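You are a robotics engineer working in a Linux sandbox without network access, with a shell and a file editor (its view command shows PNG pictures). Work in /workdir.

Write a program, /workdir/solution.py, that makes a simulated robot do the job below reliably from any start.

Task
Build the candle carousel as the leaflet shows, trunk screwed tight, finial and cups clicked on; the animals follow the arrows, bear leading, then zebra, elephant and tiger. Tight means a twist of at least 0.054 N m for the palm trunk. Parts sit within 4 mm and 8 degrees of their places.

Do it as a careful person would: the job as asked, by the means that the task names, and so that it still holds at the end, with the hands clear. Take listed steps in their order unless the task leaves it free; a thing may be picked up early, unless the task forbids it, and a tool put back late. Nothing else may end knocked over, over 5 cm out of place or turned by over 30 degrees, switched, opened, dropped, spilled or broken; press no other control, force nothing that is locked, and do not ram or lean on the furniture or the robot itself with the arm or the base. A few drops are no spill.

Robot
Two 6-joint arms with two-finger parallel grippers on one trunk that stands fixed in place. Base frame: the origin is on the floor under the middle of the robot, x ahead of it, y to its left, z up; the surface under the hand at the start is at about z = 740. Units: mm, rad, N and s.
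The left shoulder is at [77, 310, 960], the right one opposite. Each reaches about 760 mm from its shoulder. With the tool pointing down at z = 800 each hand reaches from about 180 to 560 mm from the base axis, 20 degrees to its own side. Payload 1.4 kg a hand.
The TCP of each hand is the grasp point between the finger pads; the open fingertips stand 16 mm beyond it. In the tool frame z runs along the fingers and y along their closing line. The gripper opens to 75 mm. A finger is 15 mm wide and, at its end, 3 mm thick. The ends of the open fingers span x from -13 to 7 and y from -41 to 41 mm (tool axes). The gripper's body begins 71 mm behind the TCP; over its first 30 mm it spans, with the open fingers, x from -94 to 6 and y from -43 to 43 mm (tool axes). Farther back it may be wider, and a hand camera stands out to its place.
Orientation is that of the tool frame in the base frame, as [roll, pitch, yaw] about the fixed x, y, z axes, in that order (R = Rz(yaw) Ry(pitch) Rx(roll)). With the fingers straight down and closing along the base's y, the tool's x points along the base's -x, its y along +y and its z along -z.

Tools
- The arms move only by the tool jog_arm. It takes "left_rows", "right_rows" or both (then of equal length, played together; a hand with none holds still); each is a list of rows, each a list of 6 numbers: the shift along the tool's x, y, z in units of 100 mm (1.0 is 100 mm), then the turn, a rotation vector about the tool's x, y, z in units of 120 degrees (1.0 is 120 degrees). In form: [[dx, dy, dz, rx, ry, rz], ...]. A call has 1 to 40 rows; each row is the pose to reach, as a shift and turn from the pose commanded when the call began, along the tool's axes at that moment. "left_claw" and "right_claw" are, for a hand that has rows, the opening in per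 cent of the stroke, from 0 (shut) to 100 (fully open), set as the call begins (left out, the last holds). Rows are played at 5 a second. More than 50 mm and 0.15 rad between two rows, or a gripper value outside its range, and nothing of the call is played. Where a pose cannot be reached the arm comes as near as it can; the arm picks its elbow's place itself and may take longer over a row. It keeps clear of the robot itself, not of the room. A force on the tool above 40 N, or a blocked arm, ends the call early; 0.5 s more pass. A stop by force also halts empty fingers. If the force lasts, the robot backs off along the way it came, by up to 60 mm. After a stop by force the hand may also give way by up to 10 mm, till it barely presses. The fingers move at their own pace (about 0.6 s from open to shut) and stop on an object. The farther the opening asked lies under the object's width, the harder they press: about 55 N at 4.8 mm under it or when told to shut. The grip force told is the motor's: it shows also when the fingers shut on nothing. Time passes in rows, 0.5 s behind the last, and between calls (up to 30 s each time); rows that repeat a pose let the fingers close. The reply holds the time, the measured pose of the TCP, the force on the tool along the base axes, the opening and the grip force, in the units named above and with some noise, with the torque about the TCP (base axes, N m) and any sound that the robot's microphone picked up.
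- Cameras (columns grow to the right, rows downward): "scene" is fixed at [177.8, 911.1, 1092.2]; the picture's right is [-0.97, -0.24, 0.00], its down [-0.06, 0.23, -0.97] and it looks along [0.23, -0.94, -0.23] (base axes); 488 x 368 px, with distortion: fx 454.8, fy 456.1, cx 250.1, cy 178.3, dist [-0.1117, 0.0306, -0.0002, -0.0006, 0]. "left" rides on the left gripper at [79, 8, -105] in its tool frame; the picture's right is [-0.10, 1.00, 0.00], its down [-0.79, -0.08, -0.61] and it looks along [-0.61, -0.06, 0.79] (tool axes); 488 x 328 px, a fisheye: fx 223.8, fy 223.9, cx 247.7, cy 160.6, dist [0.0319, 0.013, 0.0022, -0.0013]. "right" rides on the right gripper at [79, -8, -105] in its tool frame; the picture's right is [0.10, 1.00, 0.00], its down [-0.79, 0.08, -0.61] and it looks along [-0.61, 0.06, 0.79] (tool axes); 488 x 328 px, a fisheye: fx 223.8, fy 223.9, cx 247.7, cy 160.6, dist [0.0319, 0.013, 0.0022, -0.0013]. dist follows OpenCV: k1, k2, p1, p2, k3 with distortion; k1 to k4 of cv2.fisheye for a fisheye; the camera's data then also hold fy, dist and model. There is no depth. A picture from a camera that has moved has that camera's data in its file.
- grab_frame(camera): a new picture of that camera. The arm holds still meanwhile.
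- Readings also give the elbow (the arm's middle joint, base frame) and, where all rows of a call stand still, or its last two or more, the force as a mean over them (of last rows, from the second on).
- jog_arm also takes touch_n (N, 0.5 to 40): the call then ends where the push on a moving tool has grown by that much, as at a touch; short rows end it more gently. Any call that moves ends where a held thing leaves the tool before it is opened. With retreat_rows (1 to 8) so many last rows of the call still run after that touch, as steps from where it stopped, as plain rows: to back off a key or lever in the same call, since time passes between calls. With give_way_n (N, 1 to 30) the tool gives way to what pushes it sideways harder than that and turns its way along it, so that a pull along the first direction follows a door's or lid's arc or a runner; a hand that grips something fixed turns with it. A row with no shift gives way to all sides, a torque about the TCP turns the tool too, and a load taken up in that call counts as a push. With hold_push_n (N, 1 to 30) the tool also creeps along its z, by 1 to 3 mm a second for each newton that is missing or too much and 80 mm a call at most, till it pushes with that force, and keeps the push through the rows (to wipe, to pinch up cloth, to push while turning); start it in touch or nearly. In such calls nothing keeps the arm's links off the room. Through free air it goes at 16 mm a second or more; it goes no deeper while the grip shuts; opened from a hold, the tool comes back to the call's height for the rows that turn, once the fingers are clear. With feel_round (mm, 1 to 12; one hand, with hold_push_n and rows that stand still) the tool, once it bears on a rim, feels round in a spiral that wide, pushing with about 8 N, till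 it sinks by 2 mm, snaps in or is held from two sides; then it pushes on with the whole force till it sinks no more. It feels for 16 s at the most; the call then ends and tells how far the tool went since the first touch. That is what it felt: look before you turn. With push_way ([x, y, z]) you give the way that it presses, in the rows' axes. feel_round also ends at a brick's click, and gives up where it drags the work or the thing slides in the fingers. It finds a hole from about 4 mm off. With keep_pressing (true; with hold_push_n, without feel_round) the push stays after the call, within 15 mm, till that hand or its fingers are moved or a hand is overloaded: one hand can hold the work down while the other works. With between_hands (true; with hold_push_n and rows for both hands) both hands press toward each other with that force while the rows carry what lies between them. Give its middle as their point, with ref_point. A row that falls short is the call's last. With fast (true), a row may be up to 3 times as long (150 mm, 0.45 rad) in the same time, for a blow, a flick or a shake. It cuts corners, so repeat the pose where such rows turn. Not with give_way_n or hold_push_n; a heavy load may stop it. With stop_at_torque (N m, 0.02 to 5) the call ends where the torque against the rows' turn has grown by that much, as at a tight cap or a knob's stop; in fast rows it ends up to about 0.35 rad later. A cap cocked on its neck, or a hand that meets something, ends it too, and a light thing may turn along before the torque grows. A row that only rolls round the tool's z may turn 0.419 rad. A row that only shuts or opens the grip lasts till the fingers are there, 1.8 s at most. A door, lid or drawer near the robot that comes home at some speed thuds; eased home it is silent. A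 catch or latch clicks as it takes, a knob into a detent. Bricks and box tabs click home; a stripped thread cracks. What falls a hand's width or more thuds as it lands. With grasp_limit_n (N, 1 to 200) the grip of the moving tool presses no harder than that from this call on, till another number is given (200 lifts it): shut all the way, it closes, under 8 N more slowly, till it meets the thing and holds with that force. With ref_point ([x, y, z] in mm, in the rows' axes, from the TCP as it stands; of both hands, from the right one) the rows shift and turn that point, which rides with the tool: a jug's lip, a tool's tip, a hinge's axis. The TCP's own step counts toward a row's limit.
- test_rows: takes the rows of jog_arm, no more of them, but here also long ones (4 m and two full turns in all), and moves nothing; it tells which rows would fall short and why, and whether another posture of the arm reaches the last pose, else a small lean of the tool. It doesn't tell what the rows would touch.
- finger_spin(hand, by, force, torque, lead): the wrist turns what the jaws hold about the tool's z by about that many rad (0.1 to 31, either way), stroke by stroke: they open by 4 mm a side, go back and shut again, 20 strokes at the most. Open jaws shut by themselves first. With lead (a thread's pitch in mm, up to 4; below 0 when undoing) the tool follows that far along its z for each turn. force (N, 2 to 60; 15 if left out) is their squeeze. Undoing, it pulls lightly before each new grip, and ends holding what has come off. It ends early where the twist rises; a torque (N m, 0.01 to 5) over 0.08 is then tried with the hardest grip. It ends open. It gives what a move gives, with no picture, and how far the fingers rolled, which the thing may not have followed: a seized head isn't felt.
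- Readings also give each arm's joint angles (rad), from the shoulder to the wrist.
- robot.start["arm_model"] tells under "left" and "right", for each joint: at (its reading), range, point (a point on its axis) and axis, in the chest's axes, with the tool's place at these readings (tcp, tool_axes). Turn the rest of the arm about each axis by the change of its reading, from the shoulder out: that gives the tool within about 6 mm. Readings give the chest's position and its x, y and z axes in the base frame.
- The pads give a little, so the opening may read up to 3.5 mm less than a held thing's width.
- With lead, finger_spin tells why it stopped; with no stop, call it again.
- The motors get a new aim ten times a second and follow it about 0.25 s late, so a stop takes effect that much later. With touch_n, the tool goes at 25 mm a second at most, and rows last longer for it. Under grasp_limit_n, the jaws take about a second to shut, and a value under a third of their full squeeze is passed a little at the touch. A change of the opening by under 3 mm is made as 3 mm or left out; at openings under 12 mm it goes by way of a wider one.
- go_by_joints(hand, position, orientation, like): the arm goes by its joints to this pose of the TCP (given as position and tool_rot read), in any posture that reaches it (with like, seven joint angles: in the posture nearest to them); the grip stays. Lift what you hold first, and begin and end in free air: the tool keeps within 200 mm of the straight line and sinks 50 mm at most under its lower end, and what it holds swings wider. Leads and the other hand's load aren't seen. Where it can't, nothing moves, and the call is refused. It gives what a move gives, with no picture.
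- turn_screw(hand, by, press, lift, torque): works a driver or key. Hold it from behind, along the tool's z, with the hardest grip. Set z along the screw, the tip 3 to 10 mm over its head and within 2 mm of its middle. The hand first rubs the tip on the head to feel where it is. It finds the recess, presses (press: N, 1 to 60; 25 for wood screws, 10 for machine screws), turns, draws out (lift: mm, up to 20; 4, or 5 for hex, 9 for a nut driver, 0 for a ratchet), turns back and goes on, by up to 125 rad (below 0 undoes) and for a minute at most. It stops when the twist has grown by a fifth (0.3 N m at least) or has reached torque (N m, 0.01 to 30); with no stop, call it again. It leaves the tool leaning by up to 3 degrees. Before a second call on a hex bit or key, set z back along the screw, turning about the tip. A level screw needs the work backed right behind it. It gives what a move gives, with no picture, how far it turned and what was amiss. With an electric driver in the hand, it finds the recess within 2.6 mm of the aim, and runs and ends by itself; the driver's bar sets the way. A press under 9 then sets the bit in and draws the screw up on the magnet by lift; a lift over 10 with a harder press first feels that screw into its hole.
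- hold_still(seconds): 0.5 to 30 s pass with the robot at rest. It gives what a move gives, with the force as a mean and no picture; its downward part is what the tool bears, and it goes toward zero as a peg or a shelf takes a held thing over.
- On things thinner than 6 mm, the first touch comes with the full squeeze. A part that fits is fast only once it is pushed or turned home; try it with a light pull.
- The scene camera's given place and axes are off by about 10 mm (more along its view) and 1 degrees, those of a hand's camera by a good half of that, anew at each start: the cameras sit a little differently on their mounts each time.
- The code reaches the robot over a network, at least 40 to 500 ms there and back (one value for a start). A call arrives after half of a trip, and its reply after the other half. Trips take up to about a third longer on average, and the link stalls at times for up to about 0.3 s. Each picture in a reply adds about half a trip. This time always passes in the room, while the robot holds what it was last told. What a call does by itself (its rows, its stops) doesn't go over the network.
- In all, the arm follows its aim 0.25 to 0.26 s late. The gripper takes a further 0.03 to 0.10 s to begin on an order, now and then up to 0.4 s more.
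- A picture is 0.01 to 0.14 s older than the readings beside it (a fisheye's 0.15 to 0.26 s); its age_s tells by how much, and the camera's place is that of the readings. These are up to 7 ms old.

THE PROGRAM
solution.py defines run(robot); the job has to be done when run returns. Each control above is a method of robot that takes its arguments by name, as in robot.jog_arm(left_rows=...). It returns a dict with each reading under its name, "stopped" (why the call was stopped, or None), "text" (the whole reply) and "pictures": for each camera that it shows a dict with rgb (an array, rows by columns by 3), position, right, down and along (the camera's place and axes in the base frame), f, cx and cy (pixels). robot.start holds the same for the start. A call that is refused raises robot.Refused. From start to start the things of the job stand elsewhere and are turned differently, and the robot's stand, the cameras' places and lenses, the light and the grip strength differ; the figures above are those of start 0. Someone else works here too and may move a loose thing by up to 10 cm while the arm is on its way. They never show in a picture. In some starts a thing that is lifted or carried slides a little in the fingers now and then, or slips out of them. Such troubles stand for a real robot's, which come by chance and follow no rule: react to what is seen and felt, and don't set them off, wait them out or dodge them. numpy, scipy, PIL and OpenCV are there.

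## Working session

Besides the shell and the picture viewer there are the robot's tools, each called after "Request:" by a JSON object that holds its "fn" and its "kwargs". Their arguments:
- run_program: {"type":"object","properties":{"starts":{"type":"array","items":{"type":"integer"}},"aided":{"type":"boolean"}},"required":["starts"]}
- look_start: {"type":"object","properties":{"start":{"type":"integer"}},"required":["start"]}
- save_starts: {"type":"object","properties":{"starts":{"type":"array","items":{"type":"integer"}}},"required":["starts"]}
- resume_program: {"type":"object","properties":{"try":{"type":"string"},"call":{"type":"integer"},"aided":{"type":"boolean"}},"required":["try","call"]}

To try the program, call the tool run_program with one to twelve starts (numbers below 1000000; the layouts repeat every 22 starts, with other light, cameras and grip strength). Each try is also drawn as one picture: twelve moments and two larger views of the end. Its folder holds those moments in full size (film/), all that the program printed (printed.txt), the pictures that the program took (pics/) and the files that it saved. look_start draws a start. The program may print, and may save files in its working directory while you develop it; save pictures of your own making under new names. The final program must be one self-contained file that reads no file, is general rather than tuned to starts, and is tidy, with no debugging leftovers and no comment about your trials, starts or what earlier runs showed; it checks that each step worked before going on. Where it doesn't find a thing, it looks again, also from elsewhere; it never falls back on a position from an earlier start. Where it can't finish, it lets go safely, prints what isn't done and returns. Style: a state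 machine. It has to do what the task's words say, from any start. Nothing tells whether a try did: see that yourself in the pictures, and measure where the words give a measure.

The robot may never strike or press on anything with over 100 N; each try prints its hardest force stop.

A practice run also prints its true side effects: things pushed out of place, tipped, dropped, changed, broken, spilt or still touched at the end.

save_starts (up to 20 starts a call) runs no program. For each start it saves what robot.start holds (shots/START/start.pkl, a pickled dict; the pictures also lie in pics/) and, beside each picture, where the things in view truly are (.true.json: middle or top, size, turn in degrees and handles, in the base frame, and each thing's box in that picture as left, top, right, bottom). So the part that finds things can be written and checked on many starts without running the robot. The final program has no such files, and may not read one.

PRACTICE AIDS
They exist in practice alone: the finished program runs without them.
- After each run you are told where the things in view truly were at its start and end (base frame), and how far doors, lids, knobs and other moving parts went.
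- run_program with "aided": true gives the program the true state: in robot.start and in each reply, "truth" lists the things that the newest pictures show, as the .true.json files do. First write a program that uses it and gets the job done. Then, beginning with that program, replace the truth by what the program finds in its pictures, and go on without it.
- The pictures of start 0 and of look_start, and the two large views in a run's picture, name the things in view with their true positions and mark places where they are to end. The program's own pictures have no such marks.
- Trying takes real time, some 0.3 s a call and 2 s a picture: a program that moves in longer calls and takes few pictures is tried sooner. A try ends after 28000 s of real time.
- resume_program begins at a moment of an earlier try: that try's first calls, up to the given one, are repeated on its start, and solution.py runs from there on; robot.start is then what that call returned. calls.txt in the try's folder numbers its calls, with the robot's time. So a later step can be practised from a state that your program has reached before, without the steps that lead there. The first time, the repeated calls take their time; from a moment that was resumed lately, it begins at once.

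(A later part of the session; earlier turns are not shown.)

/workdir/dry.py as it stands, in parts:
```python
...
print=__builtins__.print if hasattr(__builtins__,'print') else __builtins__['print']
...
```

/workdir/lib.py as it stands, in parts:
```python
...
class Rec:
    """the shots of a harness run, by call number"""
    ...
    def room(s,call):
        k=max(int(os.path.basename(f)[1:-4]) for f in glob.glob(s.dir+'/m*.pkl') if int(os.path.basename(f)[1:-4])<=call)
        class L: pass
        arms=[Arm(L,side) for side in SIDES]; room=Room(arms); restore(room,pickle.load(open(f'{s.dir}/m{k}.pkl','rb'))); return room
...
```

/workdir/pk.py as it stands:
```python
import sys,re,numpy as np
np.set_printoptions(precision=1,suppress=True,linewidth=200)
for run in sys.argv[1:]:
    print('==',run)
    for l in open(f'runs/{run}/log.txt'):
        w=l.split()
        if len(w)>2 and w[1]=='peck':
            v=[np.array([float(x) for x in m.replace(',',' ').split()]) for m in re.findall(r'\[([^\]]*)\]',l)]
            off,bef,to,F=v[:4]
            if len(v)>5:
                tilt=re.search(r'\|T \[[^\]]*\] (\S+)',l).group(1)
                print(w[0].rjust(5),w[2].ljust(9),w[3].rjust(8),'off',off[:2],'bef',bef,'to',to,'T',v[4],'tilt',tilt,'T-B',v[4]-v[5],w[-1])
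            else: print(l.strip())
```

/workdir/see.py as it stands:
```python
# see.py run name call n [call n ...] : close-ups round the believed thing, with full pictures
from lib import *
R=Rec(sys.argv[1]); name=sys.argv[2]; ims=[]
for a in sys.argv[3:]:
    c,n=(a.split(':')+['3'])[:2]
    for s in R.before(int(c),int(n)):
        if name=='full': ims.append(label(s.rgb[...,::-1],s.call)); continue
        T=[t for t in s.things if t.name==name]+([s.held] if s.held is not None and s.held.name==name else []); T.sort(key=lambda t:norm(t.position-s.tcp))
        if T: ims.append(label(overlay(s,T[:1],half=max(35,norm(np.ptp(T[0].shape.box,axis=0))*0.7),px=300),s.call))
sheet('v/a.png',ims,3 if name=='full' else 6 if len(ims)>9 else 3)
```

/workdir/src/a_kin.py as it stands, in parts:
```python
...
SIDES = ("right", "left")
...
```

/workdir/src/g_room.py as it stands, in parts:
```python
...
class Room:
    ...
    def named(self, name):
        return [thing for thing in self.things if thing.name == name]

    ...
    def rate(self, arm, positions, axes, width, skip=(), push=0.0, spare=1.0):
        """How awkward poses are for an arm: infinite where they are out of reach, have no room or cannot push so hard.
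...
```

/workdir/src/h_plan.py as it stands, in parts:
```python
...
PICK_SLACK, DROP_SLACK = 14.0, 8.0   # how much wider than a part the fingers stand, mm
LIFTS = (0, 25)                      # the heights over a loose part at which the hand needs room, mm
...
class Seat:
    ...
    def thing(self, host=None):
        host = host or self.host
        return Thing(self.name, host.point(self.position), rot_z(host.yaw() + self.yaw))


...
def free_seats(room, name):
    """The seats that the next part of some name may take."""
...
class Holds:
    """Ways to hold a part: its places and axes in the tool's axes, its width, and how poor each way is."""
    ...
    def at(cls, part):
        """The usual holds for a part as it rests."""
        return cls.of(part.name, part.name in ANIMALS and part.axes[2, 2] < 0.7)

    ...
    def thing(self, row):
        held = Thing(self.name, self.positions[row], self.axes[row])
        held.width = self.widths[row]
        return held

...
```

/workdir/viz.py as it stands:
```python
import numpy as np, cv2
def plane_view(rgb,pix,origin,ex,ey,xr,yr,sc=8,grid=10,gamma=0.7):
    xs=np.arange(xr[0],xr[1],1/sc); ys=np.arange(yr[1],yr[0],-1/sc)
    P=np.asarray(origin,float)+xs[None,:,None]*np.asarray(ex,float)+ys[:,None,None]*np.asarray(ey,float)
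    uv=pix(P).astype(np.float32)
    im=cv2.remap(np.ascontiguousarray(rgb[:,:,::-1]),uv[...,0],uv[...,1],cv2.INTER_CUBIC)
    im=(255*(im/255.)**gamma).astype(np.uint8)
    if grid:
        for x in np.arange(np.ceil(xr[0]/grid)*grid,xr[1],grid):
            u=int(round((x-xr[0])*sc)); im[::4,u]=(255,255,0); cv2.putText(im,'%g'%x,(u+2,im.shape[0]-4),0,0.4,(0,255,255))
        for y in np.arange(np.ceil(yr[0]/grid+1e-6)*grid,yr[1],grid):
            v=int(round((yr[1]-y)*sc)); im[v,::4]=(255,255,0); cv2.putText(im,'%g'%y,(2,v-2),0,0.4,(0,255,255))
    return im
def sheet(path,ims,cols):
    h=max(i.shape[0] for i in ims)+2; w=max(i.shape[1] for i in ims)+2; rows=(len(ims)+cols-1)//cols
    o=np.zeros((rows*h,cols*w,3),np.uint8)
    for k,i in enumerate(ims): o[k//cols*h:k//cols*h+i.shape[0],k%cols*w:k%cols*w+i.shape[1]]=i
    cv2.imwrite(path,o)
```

```bash
cd /workdir && grep -vE 'moving|watched|aligned' runs/053_start90/log.txt | awk '($1+0>=100 && $1+0<=400) || ($1=="!!" && $2<400)' | grep -vE 'sight (cup|candle|bear|zebra|eleph|tiger|fan|crown|trunk|finial|rack)' | cut -c1-200 | head -50; export OMP_NUM_THREADS=1; python3 see.py 053_start90 full 131:3 216:3
```

```text
  105 sight base [ 524.5 -204.   740.2] moved [-0.1 -0.4  0.3] [0. 0. 0.] 0.75 425.10
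  105 on seat collar [-0.1  0.1  0.3] [ 0.2 -1.3 -0. ] 0.77 evidence 136.06
105 t199 cpu37 PLAN turntable
  105 plan turntable [ 586.  -381.7  740.2] 1.40 start 0.99 right 0/25 [10.6  0.  29.7] -> [ 524.5 -204.   773.9]
105 t199 cpu42 PICK turntable
  112 sight turntable [ 585.7 -381.6  740.5] moved [-0.4  0.1  0.3] [-0. -0. -0.] 0.78 693.03
  118 gripped turntable [-1.9 -0.4 -1.1] 18.70 [ 0.3 -0.4  0.6] |T [586.0, -382.0, 762.0] 0 [ 585.7 -381.6  762. ] -10/24
  120 in hand 18.70 [-0.   0.3 -0.1] [-0.2  0.2  0.2] 0.75 views 0 total [-0.   0.3 -0.1] 0.21
120 t224 cpu42 INSERT turntable
  121 CALL jog_arm stopped in row 5 (right hand): the held thing left the tool; the commanded pose is now the measured one None []
!! 121 insert: stopped in row 5 (right hand): the held thing left the tool; the commanded pose is now the measured one
121 t227 cpu42 RECOVER turntable
!! 122 the turntable has slipped out of the fingers
124 t232 cpu42 SEARCH 
133 t248 cpu43 SEARCH 
  207 found turntable [ 577.4 -333.5  740.4] [ 0. -0.  1.] 0.40 0.76
207 t419 cpu51 PLAN turntable
  207 plan turntable [ 577.4 -333.5  740.4] 1.73 start 1.15 right 0/50 [19.2  0.  23.1] -> [ 524.5 -204.   773.9]
209 t434 cpu55 PICK turntable
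  216 sight turntable [ 576.3 -332.4  744.9] moved [-1.1  1.1  4.5] [ 5.1  5.5 -1.8] 0.37 581.67
!! 216 pick: the turntable is not where it was
216 t443 cpu55 RECOVER turntable
217 t445 cpu55 SEARCH 
226 t462 cpu56 SEARCH 
  276 found turntable [ 577.8 -329.8  740.5] [ 0. -0.  1.] 0.43 0.77
276 t566 cpu63 PLAN turntable
  276 plan turntable [ 577.8 -329.8  740.5] 1.73 start 1.15 right 0/50 [19.2  0.  23.1] -> [ 524.5 -204.   773.9]
278 t580 cpu67 PICK turntable
  285 sight turntable [ 576.9 -329.8  739.9] moved [-0.9 -0.  -0.6] [ 0.  -0.  -0.6] 0.30 495.03
!! 285 pick: the turntable is not where it was
285 t589 cpu67 RECOVER turntable
286 t591 cpu67 SEARCH 
295 t607 cpu68 SEARCH 
  369 found turntable [ 578.3 -325.   740.1] [ 0. -0.  1.] 0.41 0.78
369 t780 cpu77 PLAN turntable
  369 plan turntable [ 578.3 -325.   740.1] 1.73 start 1.15 right 0/50 [19.2  0.  23.1] -> [ 524.5 -204.   773.9]
371 t795 cpu80 PICK turntable
  378 sight turntable [ 579.3 -328.2  740.8] moved [ 1.  -3.1  0.7] [-0. -0.  1.] 0.29 503.76
!! 378 pick: the turntable is not where it was
378 t804 cpu81 RECOVER turntable
379 t806 cpu81 SEARCH 
  388 found turntable [ 580.  -323.   740.1] [-0. -0.  1.] 0.40 0.74
388 t822 cpu82 PLAN turntable
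  388 plan turntable [ 580.  -323.   740.1] 1.73 start 1.15 right 0/50 [19.2  0.  23.1] -> [ 524.5 -204.   773.9]
388 t822 cpu85 PICK turntable
  395 sight turntable [ 580.3 -323.   740. ] moved [ 0.3 -0.  -0.2] [ 0.  -0.   1.9] 0.27 489.53
!! 395 pick: the turntable is not where it was
395 t835 cpu86 RECOVER turntable
396 t837 cpu86 SEARCH 
```

View /workdir/v/a.png

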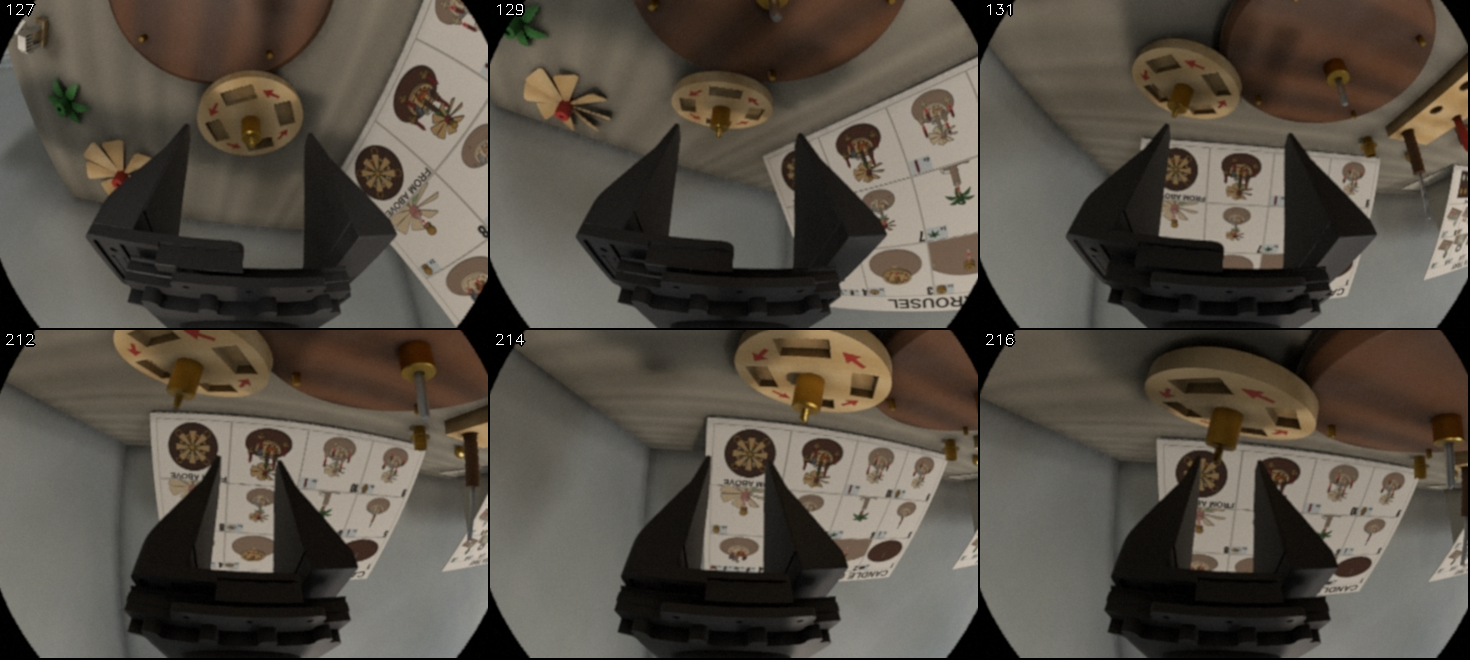

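```bash
cd /workdir && grep -vE 'moving|watched|aligned' runs/053_start92/log.txt | awk '($1+0>=1276 && $1+0<=1392)' | grep -vE 'in hand|peck.*MISS' | cut -c1-200 | head -40; python3 pk.py 053_start92 | grep cup; grep -E 'in hand|sight base|aligned' runs/053_start92/log.txt | awk '$1>715 && $1<800' | cut -c1-170
```

```text
  1276 sight cup [420.2 -14.1 740.2] moved [-1.7  1.7  0.2] [-0.  0. -0.] 0.76 231.30
  1280 gripped cup [-0.7  0.2 -0.6] 16.00 [0.3 0.  0.2] |T [449.0, -118.0, 773.0] 0 [420.2 -14.1 755.2] 130/-35
1282 t1886 cpu111 INSERT cup
  1293 sight base [ 500.1 -170.8  739.9] moved [-0.7  0.2 -0.1] [0.  0.  0.4] 0.69 363.63
  1296 peck cup 131/-30 [0. 0. 0.] [-0.5 -0.1  3.2] to [ 0.9 -2.4 -7.4] [-1.2 -0.1 -0.3] |T [449.0, -118.0, 773.0] 0 [ 554.4 -116.3  774.5] IN
1298 t1914 cpu112 VERIFY cup
  1302 sight base [ 500.1 -171.4  739.9] moved [-0.  -0.6 -0.1] [-0.  -0.  -0.3] 0.67 179.41
  1302 on seat cup [ 0.5 -0.2  2.1] [-1.1  0.  -0. ] 0.77 evidence 183.22
1302 t1917 cpu112 CLICK cup
  1302 grip plan cup 4.68 right 0/-35 [-14.9   0.   28.3]
  1306 sight cup [ 554.4 -114.9  760.4] moved [ 0.6 -0.1  2.4] [-0.  0. -0.] 0.81 188.35
  1310 gripped cup [ 0.1 -0.6  0.6] 15.80 [ 0.3  0.2 -0.8] |T [449.0, -118.0, 773.0] 0 [ 554.4 -114.9  773. ] 131/-35
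  1311 CALL jog_arm None snap []
  1311 pushed 27.00 [-0.7  2.5 -1.5] [ 0.2 -1.5  0.1] 1
1311 t1929 cpu113 VERIFY cup
1314 t1933 cpu113 SEARCH 
  1365 sight rack [548.3  84.7 739.7] moved [ 0.6 -0.6 -0.4] [ 0. -0. -0.] 0.84 564.56
  1365 sight candle [597.8 107.4 747.9] moved [ 0.7  0.4 -0. ] [ 0.  0. -0.] 0.93 119.96
  1365 sight candle [448.4 117.4 748. ] moved [ 0.8 -0.5  0.1] [-0.  0.  0.] 0.89 107.32
  1365 sight candle [548.2 110.4 747.7] moved [ 0.6 -0.1 -0.2] [-0.  0.  0.] 0.92 114.90
  1365 sight candle [498.5 113.8 747.9] moved [ 1.1 -0.4 -0. ] [-0.  0.  0.] 0.92 131.98
  1365 found cup [ 419.7 -108.5  757.2] [-0.9 -0.4 -0.3] 0.79 0.73
1365 t2038 cpu119 PLAN cup
  1365 fetch cup [ 419.7 -108.5  757.2] 9.92 start 3.71 left width 36.00 hold 6.83 -> [432.8  -8.8 757.5]
1365 t2038 cpu123 PICK cup
  1372 sight cup [ 421.7 -108.2  757. ] moved [ 2.   0.2 -0.2] [-0.2 -0.1  0.5] 0.76 266.14
  1378 gripped cup [ 0.  -0.1  0.2] 32.50 [-0.4  0.  -0.5] |T [449.0, -118.0, 773.0] 0 [ 408.9 -114.6  752.4] -29/37
1380 t2062 cpu123 SET_DOWN cup
1391 t2080 cpu124 PLAN cup
  1391 plan cup [433.1  -8.5 757.5] inf start inf right 0/-175 [ -0.5   0.  -11.9] -> [ 557.3 -225.1  758. ]
1391 t2080 cpu126 RECOVER cup
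1392 t2084 cpu126 PLAN cup
  1392 plan cup [433.1  -8.5 757.5] inf start inf right 0/-175 [ -0.5   0.  -11.9] -> [ 557.3 -225.1  758. ]
1392 t2084 cpu128 RECOVER cup
  728 cup         -38/56 off [0. 0.] bef [-0.3 -0.4  2.1] to [ 3.  -2.6  0.3] T [521. -71. 782.] tilt 2 T-B [ 5.5 -0.7 -0.2] MISS
  745 cup         -38/55 off [0. 0.] bef [-0.1  0.2  2. ] to [ 3.2 -3.  -1.1] T [522. -71. 782.] tilt 2 T-B [5.5 0.4 1.1] MISS
  762 cup         -39/57 off [1. 0.] bef [0.5 0.  2.9] to [ 3.6 -3.1 -0.4] T [523. -71. 782.] tilt 3 T-B [ 5.3 -0.1  0.4] MISS
  781 cup         -39/56 off [-1.   0.9] bef [-0.5 -1.3  3.7] to [ 4.4 -4.1  0.2] T [521. -74. 782.] tilt 2 T-B [ 4.8 -2.1 -0.1] MISS
  800 cup         -39/55 off [ 0.1 -1.6] bef [ 0.7 -0.1  3.6] to [ 3.6 -2.2  0. ] T [522. -72. 782.] tilt 2 T-B [ 5.3  0.  -0.2] MISS
  817 cup         -39/59 off [1.2 1.5] bef [0.1 0.3 3.1] to [ 2.8 -2.9 -0.4] T [522. -70. 783.] tilt 5 T-B [ 5.1 -0.3  1.2] MISS
  836 cup         -39/57 off [-2.2 -0.4] bef [ 0.4 -0.9  3.2] to [ 0.4  0.  -2.8] T [516. -69. 780.] tilt 3 T-B [ 5.  -0.2  1. ] MISS
  855 cup         -39/56 off [ 2.1 -1.3] bef [ 0.8 -1.2  4.2] to [ 3.2 -2.1 -0.7] T [523. -73. 782.] tilt 3 T-B [ 5.  -1.   0.7] MISS
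  899 cup         -38/54 off [0. 0.] bef [-0.1 -0.4  2.7] to [ 0.5  0.  -0.6] T [518. -68. 782.] tilt 1 T-B [4.4 0.2 0.8] MISS
  916 cup         -39/55 off [0. 0.] bef [-0.5  0.2  3.4] to [ 4.1 -3.1 -0.7] T [523. -72. 782.] tilt 2 T-B [ 5.6 -1.   0.6] MISS
  934 cup         -39/54 off [1. 0.] bef [-0.4 -0.2  3.2] to [ 3.8 -3.1 -1. ] T [523. -72. 782.] tilt 2 T-B [ 5.3 -0.6  0.9] MISS
  953 cup         -39/53 off [-1.   0.9] bef [-1.3 -0.5  1.8] to [-0.3 -1.5 -2.9] T [517. -70. 781.] tilt 2 T-B [ 5.6 -1.3  2.1] MISS
  972 cup         -39/54 off [ 0.1 -1.6] bef [-1.3 -1.1  2.2] to [-0.5 -0.  -2.8] T [517. -70. 781.] tilt 1 T-B [ 4.7 -0.7  1.8] MISS
  990 cup         -38/52 off [1.2 1.5] bef [0.4 0.1 3.3] to [ 2.1 -1.5 -1.3] T [522. -69. 782.] tilt 1 T-B [ 5.7 -1.1  1.3] MISS
 1009 cup         -39/54 off [-2.2 -0.4] bef [-0.8 -0.5  2.3] to [ 1.7 -1.3 -1.3] T [517. -71. 782.] tilt 1 T-B [ 4.8 -1.   1.5] MISS
 1028 cup         -39/53 off [ 2.1 -1.3] bef [ 1.  -0.4  3.6] to [ 4.1 -2.9 -0.5] T [524. -73. 782.] tilt 1 T-B [ 4.5 -0.5  0.5] MISS
 1069 cup         -39/52 off [0. 0.] bef [ 0.  -0.1  4. ] to [-0.4  0.2 -7.4] T [517. -69. 775.] tilt 3 T-B [ 4.5 -0.9  0.5] IN
 1157 cup          31/56 off [0. 0.] bef [ 1.  -1.6  4.6] to [ 1.1 -0.1 -1.8] T [516. -69. 773.] tilt 0 T-B [  1.2 110.2  -6.3] MISS
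 1176 cup          31/54 off [0. 0.] bef [-3.6 -0.2  0.2] to [ 0.4 -0.1 -2.8] T [516. -69. 773.] tilt 0 T-B [  2.2 110.3  -5.4] MISS
 1193 cup          40/54 off [1. 0.] bef [-0.1 -0.1  3.1] to [ 0.1 -0.9 -7.7] T [516. -69. 773.] tilt 0 T-B [  1.5 111.3  -0.5] IN
 1296 cup        131/-30 off [0. 0.] bef [-0.5 -0.1  3.2] to [ 0.9 -2.4 -7.4] T [ 449. -118.  773.] tilt 0 T-B [-105.4   -1.7   -1.5] IN
  722 sight base [ 568.3 -121.6  739.8] moved [ 2.2  1.2 -0.2] [0.  0.  0.2] 0.74 635.60
  722 aligned right [-0.3  0.4  1.3] 0.76 124.15
  722 aligned right [-0.3  2.2  1.7] 0.79 123.24
  722 in hand 15.60 [ 0.5 -0.  -0.5] [ 0.2 -0.5 -0.4] 0.76 views 2 total [ 1.4  0.7 -0.6] 0.86
  741 sight base [ 569.2 -122.4  739.9] moved [ 0.9 -0.8 -0.1] [ 0.  0. -0.] 0.72 628.75
  741 aligned right [ 0.4 -0.4  2.2] 0.77 122.35
  741 aligned right [0.  0.9 2. ] 0.75 120.32
  741 in hand 15.60 [-0.6 -0.1  1. ] [ 0.3 -0.2 -0.5] 0.72 views 2 total [0.8 0.6 0.3] 0.63
  758 sight base [ 568.8 -121.8  739.9] moved [-0.3  0.6 -0.2] [ 0.  0. -0.] 0.74 623.39
  758 aligned right [-0.4  0.2  1.6] 0.78 124.11
  758 aligned right [0.5 0.9 2.6] 0.81 117.78
  758 in hand 15.60 [ 0.1  0.5 -0.3] [-0.4  1.5  0.6] 0.71 views 2 total [0.8 1.1 0. ] 2.10
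  775 sight base [ 568.5 -122.6  739.8] moved [-0.3 -0.9 -0.2] [ 0.   0.  -0.1] 0.73 640.85
  775 aligned right [-0.2 -0.5  1.2] 0.77 119.50
  775 aligned right [-1.   1.5  1.8] 0.69 134.98
  775 in hand 15.60 [ 0.6 -0.5 -0.8] [ 0.5 -1.2 -0.9] 0.78 views 2 total [ 1.5  0.6 -0.8] 0.91
  794 sight base [ 568.7 -122.2  740. ] moved [0.2 0.4 0. ] [ 0.  0. -0.] 0.65 575.91
  794 aligned right [0.2 0.  2.2] 0.66 103.73
  794 aligned right [ 2.1 -2.   2.4] 0.62 102.44
  794 in hand 15.60 [-0.3 -0.5  0.9] [ 0.7 -0.4 -0.9] 0.77 views 2 total [1.2 0.2 0.1] 0.50
```

```bash
cd /workdir && grep -vE 'moving|watched|aligned' runs/053_start91/log.txt | awk '($1+0>=410 && $1+0<=460) || ($1+0>=755 && $1+0<=815)|| ($1+0>=1205 && $1+0<=1275)|| ($1+0>=1480 && $1+0<=1515) || $1=="!!"' | grep -vE 'in hand|peck.*MISS' | cut -c1-200 | head -110
```

```text
  413 peck tiger 73/15 [0. 0. 0.] [ 0.6 -0.6  3.6] to [-0.2 -0.7 -7.8] [-0.9 -0.3  1.9] |T [527.0, -125.0, 796.0] 1 [ 524.2 -124.5  794.9] IN
415 t571 cpu55 VERIFY tiger
  421 sight turntable [ 559.9 -133.2  774.4] moved [1.  0.7 0.4] [ 0.   0.  -0.3] 0.35 559.35
!! 421 verify: the turntable is not where it was
421 t578 cpu55 RECOVER tiger
422 t579 cpu55 FIND_CAROUSEL tiger
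  433 sight base [ 560.8 -132.   738.8] moved [ 1.9  1.9 -1.2] [0.  0.  0.2] 0.73 561.36
  433 turntable turned 6.00 2.41
433 t594 cpu56 PLAN trunk
  433 plan trunk [645.8  11.3 748.3] 0.60 start 0.34 right 0/50 [46.   0.  41.6] -> [ 560.3 -132.9  808. ]
433 t594 cpu61 PICK trunk
  440 sight trunk [644.2  10.  748.3] moved [-1.6 -1.3  0. ] [ 0.  0. -0.] 0.57 378.84
!! 440 pick: the trunk is not where it was
440 t608 cpu61 RECOVER trunk
441 t610 cpu61 SEARCH 
  451 sight rack [541.1  35.9 739.8] moved [-0.6 -0.1 -0.2] [ 0.  -0.   0.2] 0.72 601.38
  451 sight candle [589.1  61.4 747.5] moved [-0.7  0.  -0.4] [-0.  0.  0.] 0.88 108.47
  451 sight candle [539.   61.3 747.5] moved [-0.5 -0.2 -0.3] [-0.  0.  0.] 0.87 119.04
  451 sight candle [488.3  60.6 747.5] moved [-1.  -0.8 -0.3] [-0. -0. -0.] 0.90 87.83
  451 found trunk [644.8  11.3 748.6] [-0.  0.  1.] 0.78 0.66
  451 sight finial [654.8  94.5 748.4] moved [-0.4 -0.2 -0.6] [1.8 0.1 0.6] 0.69 129.86
  451 sight cup [734.8  57.4 739.1] moved [-0.3  0.1 -0.7] [-0.  0.  0.] 0.61 214.79
451 t627 cpu62 PLAN trunk
  451 plan trunk [644.8  11.3 748.6] 0.60 start 0.34 right 0/50 [46.   0.  41.6] -> [ 560.3 -132.9  808. ]
453 t637 cpu66 PICK trunk
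  459 sight trunk [644.4  11.  748.6] moved [-0.4 -0.3  0. ] [0. 0. 0.] 0.61 383.61
  756 peck finial 12/89 [0. 0. 0.] [-0.2 -0.3  3.1] to [ 1.1  0.2 -8.6] [-0.7 -0.2  0.4] |T [563.0, -133.0, 944.0] 3 [ 557.  -132.9  942.9] IN
758 t1100 cpu77 VERIFY finial
  764 sight fan [ 557.4 -132.9  898.7] moved [ 1.5  0.1 -1.3] [ 0. -0. -0.] 0.86 78.02
  764 on seat finial [-0.4 -0.3  1.6] [ 0.1 -0.4  0. ] 0.76 evidence 175.92
764 t1104 cpu78 CLICK finial
  764 grip plan finial 1.54 right 0/25 [ 6.6  0.  21. ]
  770 sight finial [ 559.8 -134.   931.3] moved [ 2.4 -1.1  2.3] [-0. -0.  0.] 0.38 180.53
!! 770 click: the finial is not where it was
770 t1113 cpu78 RECOVER finial
771 t1114 cpu78 FIND_CAROUSEL finial
  782 sight base [ 557.7 -133.6  739.7] moved [ 0.3 -0.7 -0.3] [-0.   0.  -0.1] 0.80 563.28
  782 turntable turned 0.00 1.52
782 t1131 cpu79 CLICK finial
  782 grip plan finial 1.55 right 0/25 [ 6.6  0.  21. ]
  789 sight finial [ 560.  -132.6  930.7] moved [2.  1.3 1.7] [-0. -0. -0.] 0.34 178.98
!! 789 click: the finial is not where it was
789 t1139 cpu79 RECOVER finial
790 t1140 cpu79 FIND_CAROUSEL finial
  801 sight base [ 558.7 -133.7  739.6] moved [ 0.7  0.2 -0.4] [-0.  0.  0.] 0.78 581.84
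  801 turntable turned 0.00 1.56
801 t1156 cpu81 CLICK finial
  801 grip plan finial 1.56 right 0/29 [ 7.7  0.  20.4]
  808 sight finial [ 559.9 -133.3  931.3] moved [1.1 0.7 2.3] [-0.  0. -0.] 0.72 193.70
  814 gripped finial [ 0.4 -0.1  1.7] 19.00 [-0.4 -0.1 -0.7] |T [562.0, -133.0, 943.0] 0 [ 559.9 -133.3  942.7] 23/30
  815 CALL jog_arm None snap []
  815 pushed 22.00 [ 1.1  0.  -0.3] [3.  1.6 3.3] 1
815 t1174 cpu81 VERIFY finial
!! 1091 insert: stopped in row 9 (right hand): the held thing left the tool; the commanded pose is now the measured one
!! 1092 the cup has slipped out of the fingers
  1210 peck cup -89/59 [0. 0. 0.] [ 1.4 -0.3  5.6] to [-0.3  0.6 -6.9] [0.1 0.4 0.2] |T [448.0, -122.0, 773.0] 0 [ 555.1 -119.9  774.8] IN
1212 t1734 cpu113 VERIFY cup
  1218 sight base [ 500.7 -175.   739.6] moved [-0.2  0.6 -0.3] [-0.  -0.   0.3] 0.60 251.71
  1218 on seat cup [ 0.1 -0.2  1.7] [-0.4  0.3  0. ] 0.65 evidence 276.65
1218 t1741 cpu114 CLICK cup
  1218 grip plan cup 4.35 right 0/-35 [-14.9   0.   28.3]
  1225 sight cup [ 548.1 -123.2  760. ] moved [-6.8 -4.3  2. ] [-0. -0.  0.] 0.64 138.02
!! 1233 click: the fingers shut to 0 mm on the cup
1233 t1764 cpu114 RECOVER cup
1234 t1765 cpu114 CLICK cup
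  1234 grip plan cup 5.01 right 0/-10 [-2.5  0.  33.7]
  1240 sight cup [ 551.6 -122.5  760.5] moved [3.5 0.8 2.6] [-0.  0. -0.] 0.17 218.51
!! 1240 click: the cup is not where it was
1240 t1772 cpu115 RECOVER cup
1241 t1773 cpu115 FIND_CAROUSEL cup
  1253 sight base [ 500.4 -175.6  739.9] moved [ 6.6  3.6 -0.1] [ 0.   0.  -0.2] 0.69 541.49
  1253 turntable turned 4.00 1.73
1253 t1805 cpu116 CLICK cup
  1253 grip plan cup 5.16 right 0/-10 [-2.5  0.  33.7]
  1256 sight cup [ 557.4 -120.4  760. ] moved [ 2.3 -0.2  2. ] [ 0.  0. -0.] 0.76 111.98
  1262 gripped cup [-0.5  1.7 -6. ] 15.60 [-0.1 -0.   0.2] |T [448.0, -122.0, 773.0] 0 [ 557.4 -120.4  773. ] 120/-10
  1263 CALL jog_arm None snap []
  1263 pushed 27.00 [-0.8  1.8 -1.2] [-1.8 -2.1  0.9] 1
1263 t1824 cpu117 VERIFY cup
1266 t1827 cpu117 PLAN candle
  1266 plan candle [489.3  61.4 747.9] 1.01 start 0.56 left 0/55 [35.2  0.  27.7] -> [ 447.1 -121.7  772. ]
1268 t1839 cpu122 PICK candle
  1274 sight candle [490.   60.8 747.7] moved [ 0.7 -0.6 -0.2] [-0. -0. -0.] 0.90 139.72
  1480 sight cup [ 558.4 -229.8  757.9] moved [ 2.4  0.5 -0.1] [ 0. -0.  0.] 0.54 141.46
  1484 peck candle -89/-24 [0. 0. 0.] [ 0.2 -0.   3. ] to [ -0.5  -1.2 -13.4] [-0.2  0.3  0. ] |T [559.0, -231.0, 807.0] 1 [ 557.9 -230.9  805.5] IN
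  1485 lowered to 0.45 |T [559.0, -231.0, 805.0] 1 [ 557.7 -231.2  803.3] [-1.6  0.9 -1.1]
1487 t2150 cpu137 VERIFY candle
  1491 sight cup [ 559.9 -232.   758. ] moved [ 1.4 -2.3  0.1] [-0.  0.  0.] 0.41 78.46
!! 1491 verify: the cup is not where it was
1491 t2154 cpu138 RECOVER candle
1492 t2155 cpu138 FIND_CAROUSEL candle
  1504 sight base [ 501.2 -175.8  740.1] moved [-1.4 -0.5  0.1] [ 0.   0.  -0.1] 0.71 537.21
  1504 turntable turned 0.00 1.70
1504 t2185 cpu139 PLAN candle
  1504 plan candle [589.7  61.4 747.8] 3.33 start 0.85 left 0/65 [39.   0.  25.2] -> [ 555.6 -120.2  772. ]
1506 t2190 cpu140 PICK candle
  1513 sight candle [588.7  61.8 747.4] moved [-1.   0.4 -0.5] [-0.  0.  0.] 0.98 163.35
!! 1600 the carousel is built
```

```bash
cd /workdir && export OMP_NUM_THREADS=1 && cat > t3.py <<'E'
from lib import *
R=Rec('053_start92'); room=R.room(1392)
part=[c for c in room.named('cup') if not c.seat][0]; print(part.position,part.axes)
seats=free_seats(room,'cup'); holds=Holds.at(part)
start=holds.rate(room,part,PICK_SLACK,LIFTS)
on=holds.rate(room,seats[0].thing(),DROP_SLACK,seats[0].lifts,[part])
pit=np.array([np.degrees(np.arctan2(a[0,2],-a[2,2])) for a in holds.axes])
for k in range(2):
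    print(SIDES[k],'start',[(int(p),round(c,1)) for p,c in zip(pit,start[k]) if np.isfinite(c)][::3])
    print(SIDES[k],'seat',[(int(p),round(c,1)) for p,c in zip(pit,on[k]) if np.isfinite(c)])
print(room.named('base')[0].position,seats[0].thing().position)
E
python3 t3.py; cat dry.py
```

```text
[433.06  -8.49 757.55] [[ 0.43 -0.28 -0.86]
 [-0.9  -0.13 -0.41]
 [ 0.    0.95 -0.31]]
right start [(75, np.float64(3.1)), (59, np.float64(2.8))]
right seat [(45, np.float64(2.7)), (40, np.float64(3.1)), (35, np.float64(4.6)), (-65, np.float64(4.6)), (45, np.float64(2.7)), (45, np.float64(3.1)), (40, np.float64(3.1)), (40, np.float64(3.4)), (35, np.float64(4.4)), (35, np.float64(3.7)), (29, np.float64(3.8)), (25, np.float64(3.9)), (-65, np.float64(4.8)), (-65, np.float64(4.8))]
left start [(-70, np.float64(4.1)), (-85, np.float64(3.5)), (-100, np.float64(3.7)), (-110, np.float64(4.4)), (70, np.float64(3.8)), (55, np.float64(4.2)), (-80, np.float64(4.0)), (-95, np.float64(4.2)), (-110, np.float64(4.9)), (-125, np.float64(6.6))]
left seat []
[ 500.74 -171.48  740.04] [ 557.35 -225.14  758.04]
# kinematic dry run of the whole state machine, vision stubbed
import lib,sys,time,pickle,traceback
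from lib import *
import i6
G=lib.__dict__
_bs=Route.by_search
class Fake:
    class Refused(Exception): pass
    def __init__(s): s.q={}; s.w={k:75. for k in SIDES}; s.calls=0; s.rows=0; s.looks=0; s.B=None
    def reply(s):
        r=dict(t=1,stopped=None,text='',heard='snap' if s.state=='click' else None)
        for side in SIDES:
            j=s.q[side]; way=1 if side=='right' else -1
            r[side+'_joint angles']=[way*j[0],j[1],0,j[2]+np.pi/2,j[3]+np.pi/2,-way*j[4]+np.pi/2,-way*j[5]]; r[side+'_width']=s.w[side]; r[side+'_contact_force']=[0,0,0]
        return r
def run_layout(k,verbose=False):
    room=i6.world(k); room.clutter=room.clutter[0]; F=Fake(); F.state=''
    for a in room.arms: F.q[a.side]=a.joints
    F.start=F.reply(); B=Builder(F); out=[]; W=[]; NS=[]; t0=time.time()
    B.room.things,B.room.clutter=room.things,room.clutter
    for a,b in zip(B.room.arms,room.arms): a.calibration.values=b.calibration.values; a.locate(); a.goal=a.tcp,a.tool
    def follow(a,path,push=0.,learn=True):
        a.goal=a.calibration.forward(path[-1]); q=a.calibration.motor_joints(path[-1]); a.joints=a.aim=F.q[a.side]=q; a.play=0; a.locate(); F.calls+=1; F.rows+=len(path)
        if F.state=='click' and push: B.link.clicks+=1
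        g,l=B.room.gaps(a,np.array(path),a.width,None,more=B.room.other_arm(a))
        g=g[:,(2*len(FINGER_BALLS) if F.state in('click','screw','tow') else 0):]
        if g.min()<0 and F.state!='tow':
            i,b=np.unravel_index(g.argmin(),g.shape); b+=len(l)-g.shape[1]; hb=hand_balls(a.side,a.width); p,R=a.calibration.forward(path[i]); P=p+R@hb[min(b,len(hb)-1),:3]
            near=min(B.room.things+[B.room.clutter],key=lambda t:t.distance(P[None],99)[0])
            out.append('<gap%.0f b%d row%d/%d %s %s %s>'%(g.min(),b,i,len(path),F.state,'.'.join(f.name for f in traceback.extract_stack()[-4:-1]),getattr(near,'name','clutter')))
    def grip(a,o): a.width=F.w[a.side]=max(o,B.held.width-1 if o==0 else 0); F.calls+=1
    def look(a):
        F.calls+=1; F.looks+=1
        class S: covered=False; place=a.tcp+a.tool@MOUNT[a.side][0]
        return S
    Arm.follow=follow; Arm.grip=grip; Arm.look=look; Arm.relax=lambda a:None; Arm.anchor=lambda a:None; F.hold_still=lambda **k:F.reply()
    Hand.look_in_hand=lambda *a:None; G['align']=lambda *a:None; G['hand_mask']=G['blade_mask']=lambda *a:False; G['best_fit']=lambda g,*a:g[0][0]
    def seen(t): s=t.moved(); s.match=1; s.covariance=np.eye(6); return s
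    G['fit']=lambda t,*a:seen(t)
    G['sight']=lambda room,t,shots:seen(t); G['sight_on_seat']=lambda room,p,seat,shots:(p,True); G['follow_turntable']=lambda *a:-3.
    def tr(*w):
        if verbose: print('   ',*[('%.2f'%x if isinstance(x,float) else x) for x in w])
        if w[0]=='plan': out.append('%s%s%.0f/%.0f%s'%(w[1][:3],w[6][0].upper(),w[5],w[3],'r' if isinstance(w[-1],tuple) else ''))
        if w[0]=='fetch': out.append('FETCH:%s%s%.0f(w%d h%.0f)'%(w[1][:3],w[6][0].upper(),w[5],w[8],w[10]))
        if w[0]=='grip plan': out.append('[%s%.0f]'%(w[3][0],w[2]))
        if w[0]=='watched from': W.append((w[1],w[4],np.degrees(np.arccos(abs(w[2][1])))))
        if w[0]=='towed': out.append('TOW%s %.1f'%(w[2][:2].astype(int),w[3]))
        if w[0]=='peck' and w[1] in('cup','candle'): out.append('(%s)'%w[2])
    def pr(*w):
        m='***'+' '.join(map(str,w))+'***'
        if m not in out[-6:]: out.append(m)
    G['trace']=tr; G['print']=pr
    def bs(r):
        t=time.time(); c=_bs(r); NS.append(time.time()-t); return c
    Route.by_search=bs
    def spy(n):
        f=getattr(B,n)
        def g(): F.state=n; return f()
        g.__name__=n; setattr(B,n,g)
    for n in 'choose plan pick set_down insert verify look_again click screw tow search find_carousel recover inspect finish'.split(): spy(n)
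    B.survey=B.choose
    try: B.run()
    except Exception: out.append(traceback.format_exc())
    out.append('| watch n%d %s search n%d max%.0fs'%(len(W),np.percentile(W,[10,50,90],0).T.astype(int).tolist(),len(NS),max(NS+[0])))
    sys.stdout.write('L%d %.0fs c%d r%d p%d %s\n'%(k,time.time()-t0,F.calls,F.rows,F.looks,' '.join(out))); sys.stdout.flush()
    return B
print=__builtins__.print if hasattr(__builtins__,'print') else __builtins__['print']
if __name__=='__main__':
    for k in sys.argv[1:]: run_layout(int(k.rstrip('v')),k.endswith('v'))
```

```bash
cd /workdir && cat mk.sh; grep -l test_rows *.py old*/*.py src_old*/*.py runs/*/solution.py 2>/dev/null | head; ls; cat i6.py | head -30
```

```text
#!/bin/bash
cd /workdir
if [ "$1" = final ]; then cat src/[a-w]_*.py | grep -v '^ *trace(' | grep -v '# DBG$' > solution.py; else cat src/[a-w]_*.py src/x_debug.py $2 > solution.py; fi
python3 -m py_compile solution.py && echo built $(wc -l < solution.py)
src_old1/x_e4.py
src_old2/x_e30.py
src_old2/x_e4.py
runs/008_start10/solution.py
runs/039_start32/solution.py
__pycache__
an1.py
an2.py
an3.py
b2.py
b3.py
b4.py
b5.py
b5.txt
ba.py
base_x.py
bench.py
cal0.py
colours.pkl
dry.py
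ed.py
exp
f1.py
f2.py
f3.py
fitm.py
g1.py
g10.py
g11.py
g12.py
g13.py
g14.py
g15.py
g16.py
g2.py
g3.py
g4.py
g5.py
g6.py
g7.py
g8.py
g9.py
geo.py
h1.py
h10.py
h11.py
h12.py
h1a.txt
h1b.txt
h2.py
h3.py
h4.py
h5.py
h6.py
h7.py
h8.py
h9.py
i1.py
i2.py
i3.py
i4.py
i5.py
i6.py
i7.py
i8.py
i9.py
j1.py
j2.py
j3.py
j4.py
k1.pkl
k1.py
k2.py
k3.py
k4.py
k5.py
kin.py
l1.py
l2.py
l3.py
lib.py
m1.py
m2.py
m3.py
m4.py
m5.py
m6.py
m7.py
m8.py
m9.py
mk.sh
opt.json
pics
pk.py
plot.py
prof.py
runs
see.py
shots
solution.py
src
src_old1
src_old2
src_old3
start0
t1.py
t2.py
t3.py
tab.py
up.py
v
viz.py
from lib import *
def yp(R): return '%d/%d'%(np.degrees(bearing(np.cross(R[:,1],UP))),np.degrees(np.arctan2(-R[2,0],-R[2,2])))
def world(k):
    K,V=pickle.load(open(f'/workdir/runs/{RUNS[k]}/found.pkl','rb')); arms=[Arm(None,s) for s in SIDES]; room=Room(arms)
    for a,v,y in zip(arms,V,(-320,380)):
        a.calibration.values=v; a.joints=a.aim=inverse(a.side,np.array([280.,y,1000]),tool_axes(0,.26))[0]; a.width=75; a.locate(); a.goal=a.tcp,a.tool
        a.tcp=a.tcp+[0,0,500]
    for d in K: t=Thing(d['name'],d['position']); vars(t).update(d); room.things.append(t)
    C=Clutter.__new__(Clutter); C.heights,C.front=pickle.load(open(f'runs/{RUNS[k]}/clutter.pkl','rb'))
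    zs=np.arange(C.CORNER[2],C.END[2],C.CELL); C.field=np.float32(ndimage.distance_transform_edt(zs-TABLE>C.heights[...,None])-0.5)*C.CELL; room.clutter=[C]
    return room
def built(room,B):
    p=B.position; o=[B]+[t for t in room.things if t.name in('rack','candle')]
    o+=[Thing('turntable',p+[0,0,34]),Thing('trunk',p+[0,0,68]),Thing('crown',p+[0,0,138]),Thing('fan',p+[0,0,160]),Thing('finial',p+[0,0,189])]
    o+=[Thing(n,p+36*heading(a)+[0,0,38],rot_z(a+np.pi/2)) for n,a in zip(ANIMALS,QUARTERS)]
    return o
if __name__=='__main__':
  H={n:Holds.of(n) for n in('cup','candle')}
  for k in range(22):
    room=world(k); B=[t for t in room.things if t.name=='base'][0]; room.things=built(room,B); out=[]
    for n,z,push in(('cup',18,32),('candle',32,0)):
      for a in (QUARTERS+np.pi/4)[[0,3]]:
        seat=Seat(n,B,78*heading(a-wrap(B.yaw(),np.pi/2)*0+(wrap(B.yaw(),np.pi/2)-B.yaw()))+[0,0,z]); s=''
        for arm in room.arms:
            c,p,t=H[n].rate(room,arm,seat.thing(),DROP_SLACK,seat.lifts(),push=push); c=c+H[n].costs/2; i=c.argmin()
            if np.isfinite(c[i]): s+='%s%.1f %s '%(arm.side[0],c[i],yp(t[i]))
        out.append('%-30s'%s)
    print('L%-2d'%k,'%d,%d'%tuple(B.position[:2]),'|'.join(out))
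```

```bash
cd /workdir && cat src_old2/x_e30.py; head -c 2500 runs/039_start32/printed.txt
```

```text
def run(robot):
    ws=begin(robot,'014_start32/cal'); room=ws[2]; R,L=ws[:2]
    for w in (R,L): w.arm.anchor(np.array([330,SHOULDER[w.arm.side][1],1000.]),ori(0,10))
    rng=np.random.default_rng(1); out=[]
    def ok(a,q):
        o,A=forward(a.side,a.aim); P,T=forward(a.side,np.array([q])); rows=np.c_[(P-o)@A/100,turn_between(np.eye(3),A.T@T)/np.radians(120)]
        t=robot.test_rows(**{a.side+'_rows':rows.tolist()})['text']; return t
    while len(out)<70:
        a=(R,L)[rng.integers(2)].arm; y=rng.uniform(-330,200); z=rng.uniform(560,800); T=ori(rng.uniform(-90,90),rng.uniform(-5,55))
        xs=np.arange(120,420,4.); Q,reach=inverse(a.side,np.c_[xs,xs*0+y,xs*0+z],T[None]); good=(reach>5)&(travel_left(Q)>0.06)
        if not good[:55].all(): continue
        lo,hi=0,54
        t=ok(a,Q[hi])
        if 'body' in t: out.append((a.side,Q[hi],'far')); continue
        while hi-lo>1:
            m=(lo+hi)//2; t=ok(a,Q[m])
            if 'body' in t: lo=m
            else: hi=m
        out.append((a.side,Q[hi],hi))
    print(t); pickle.dump(out,open('body.pkl','wb'))
every row is in reach
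```

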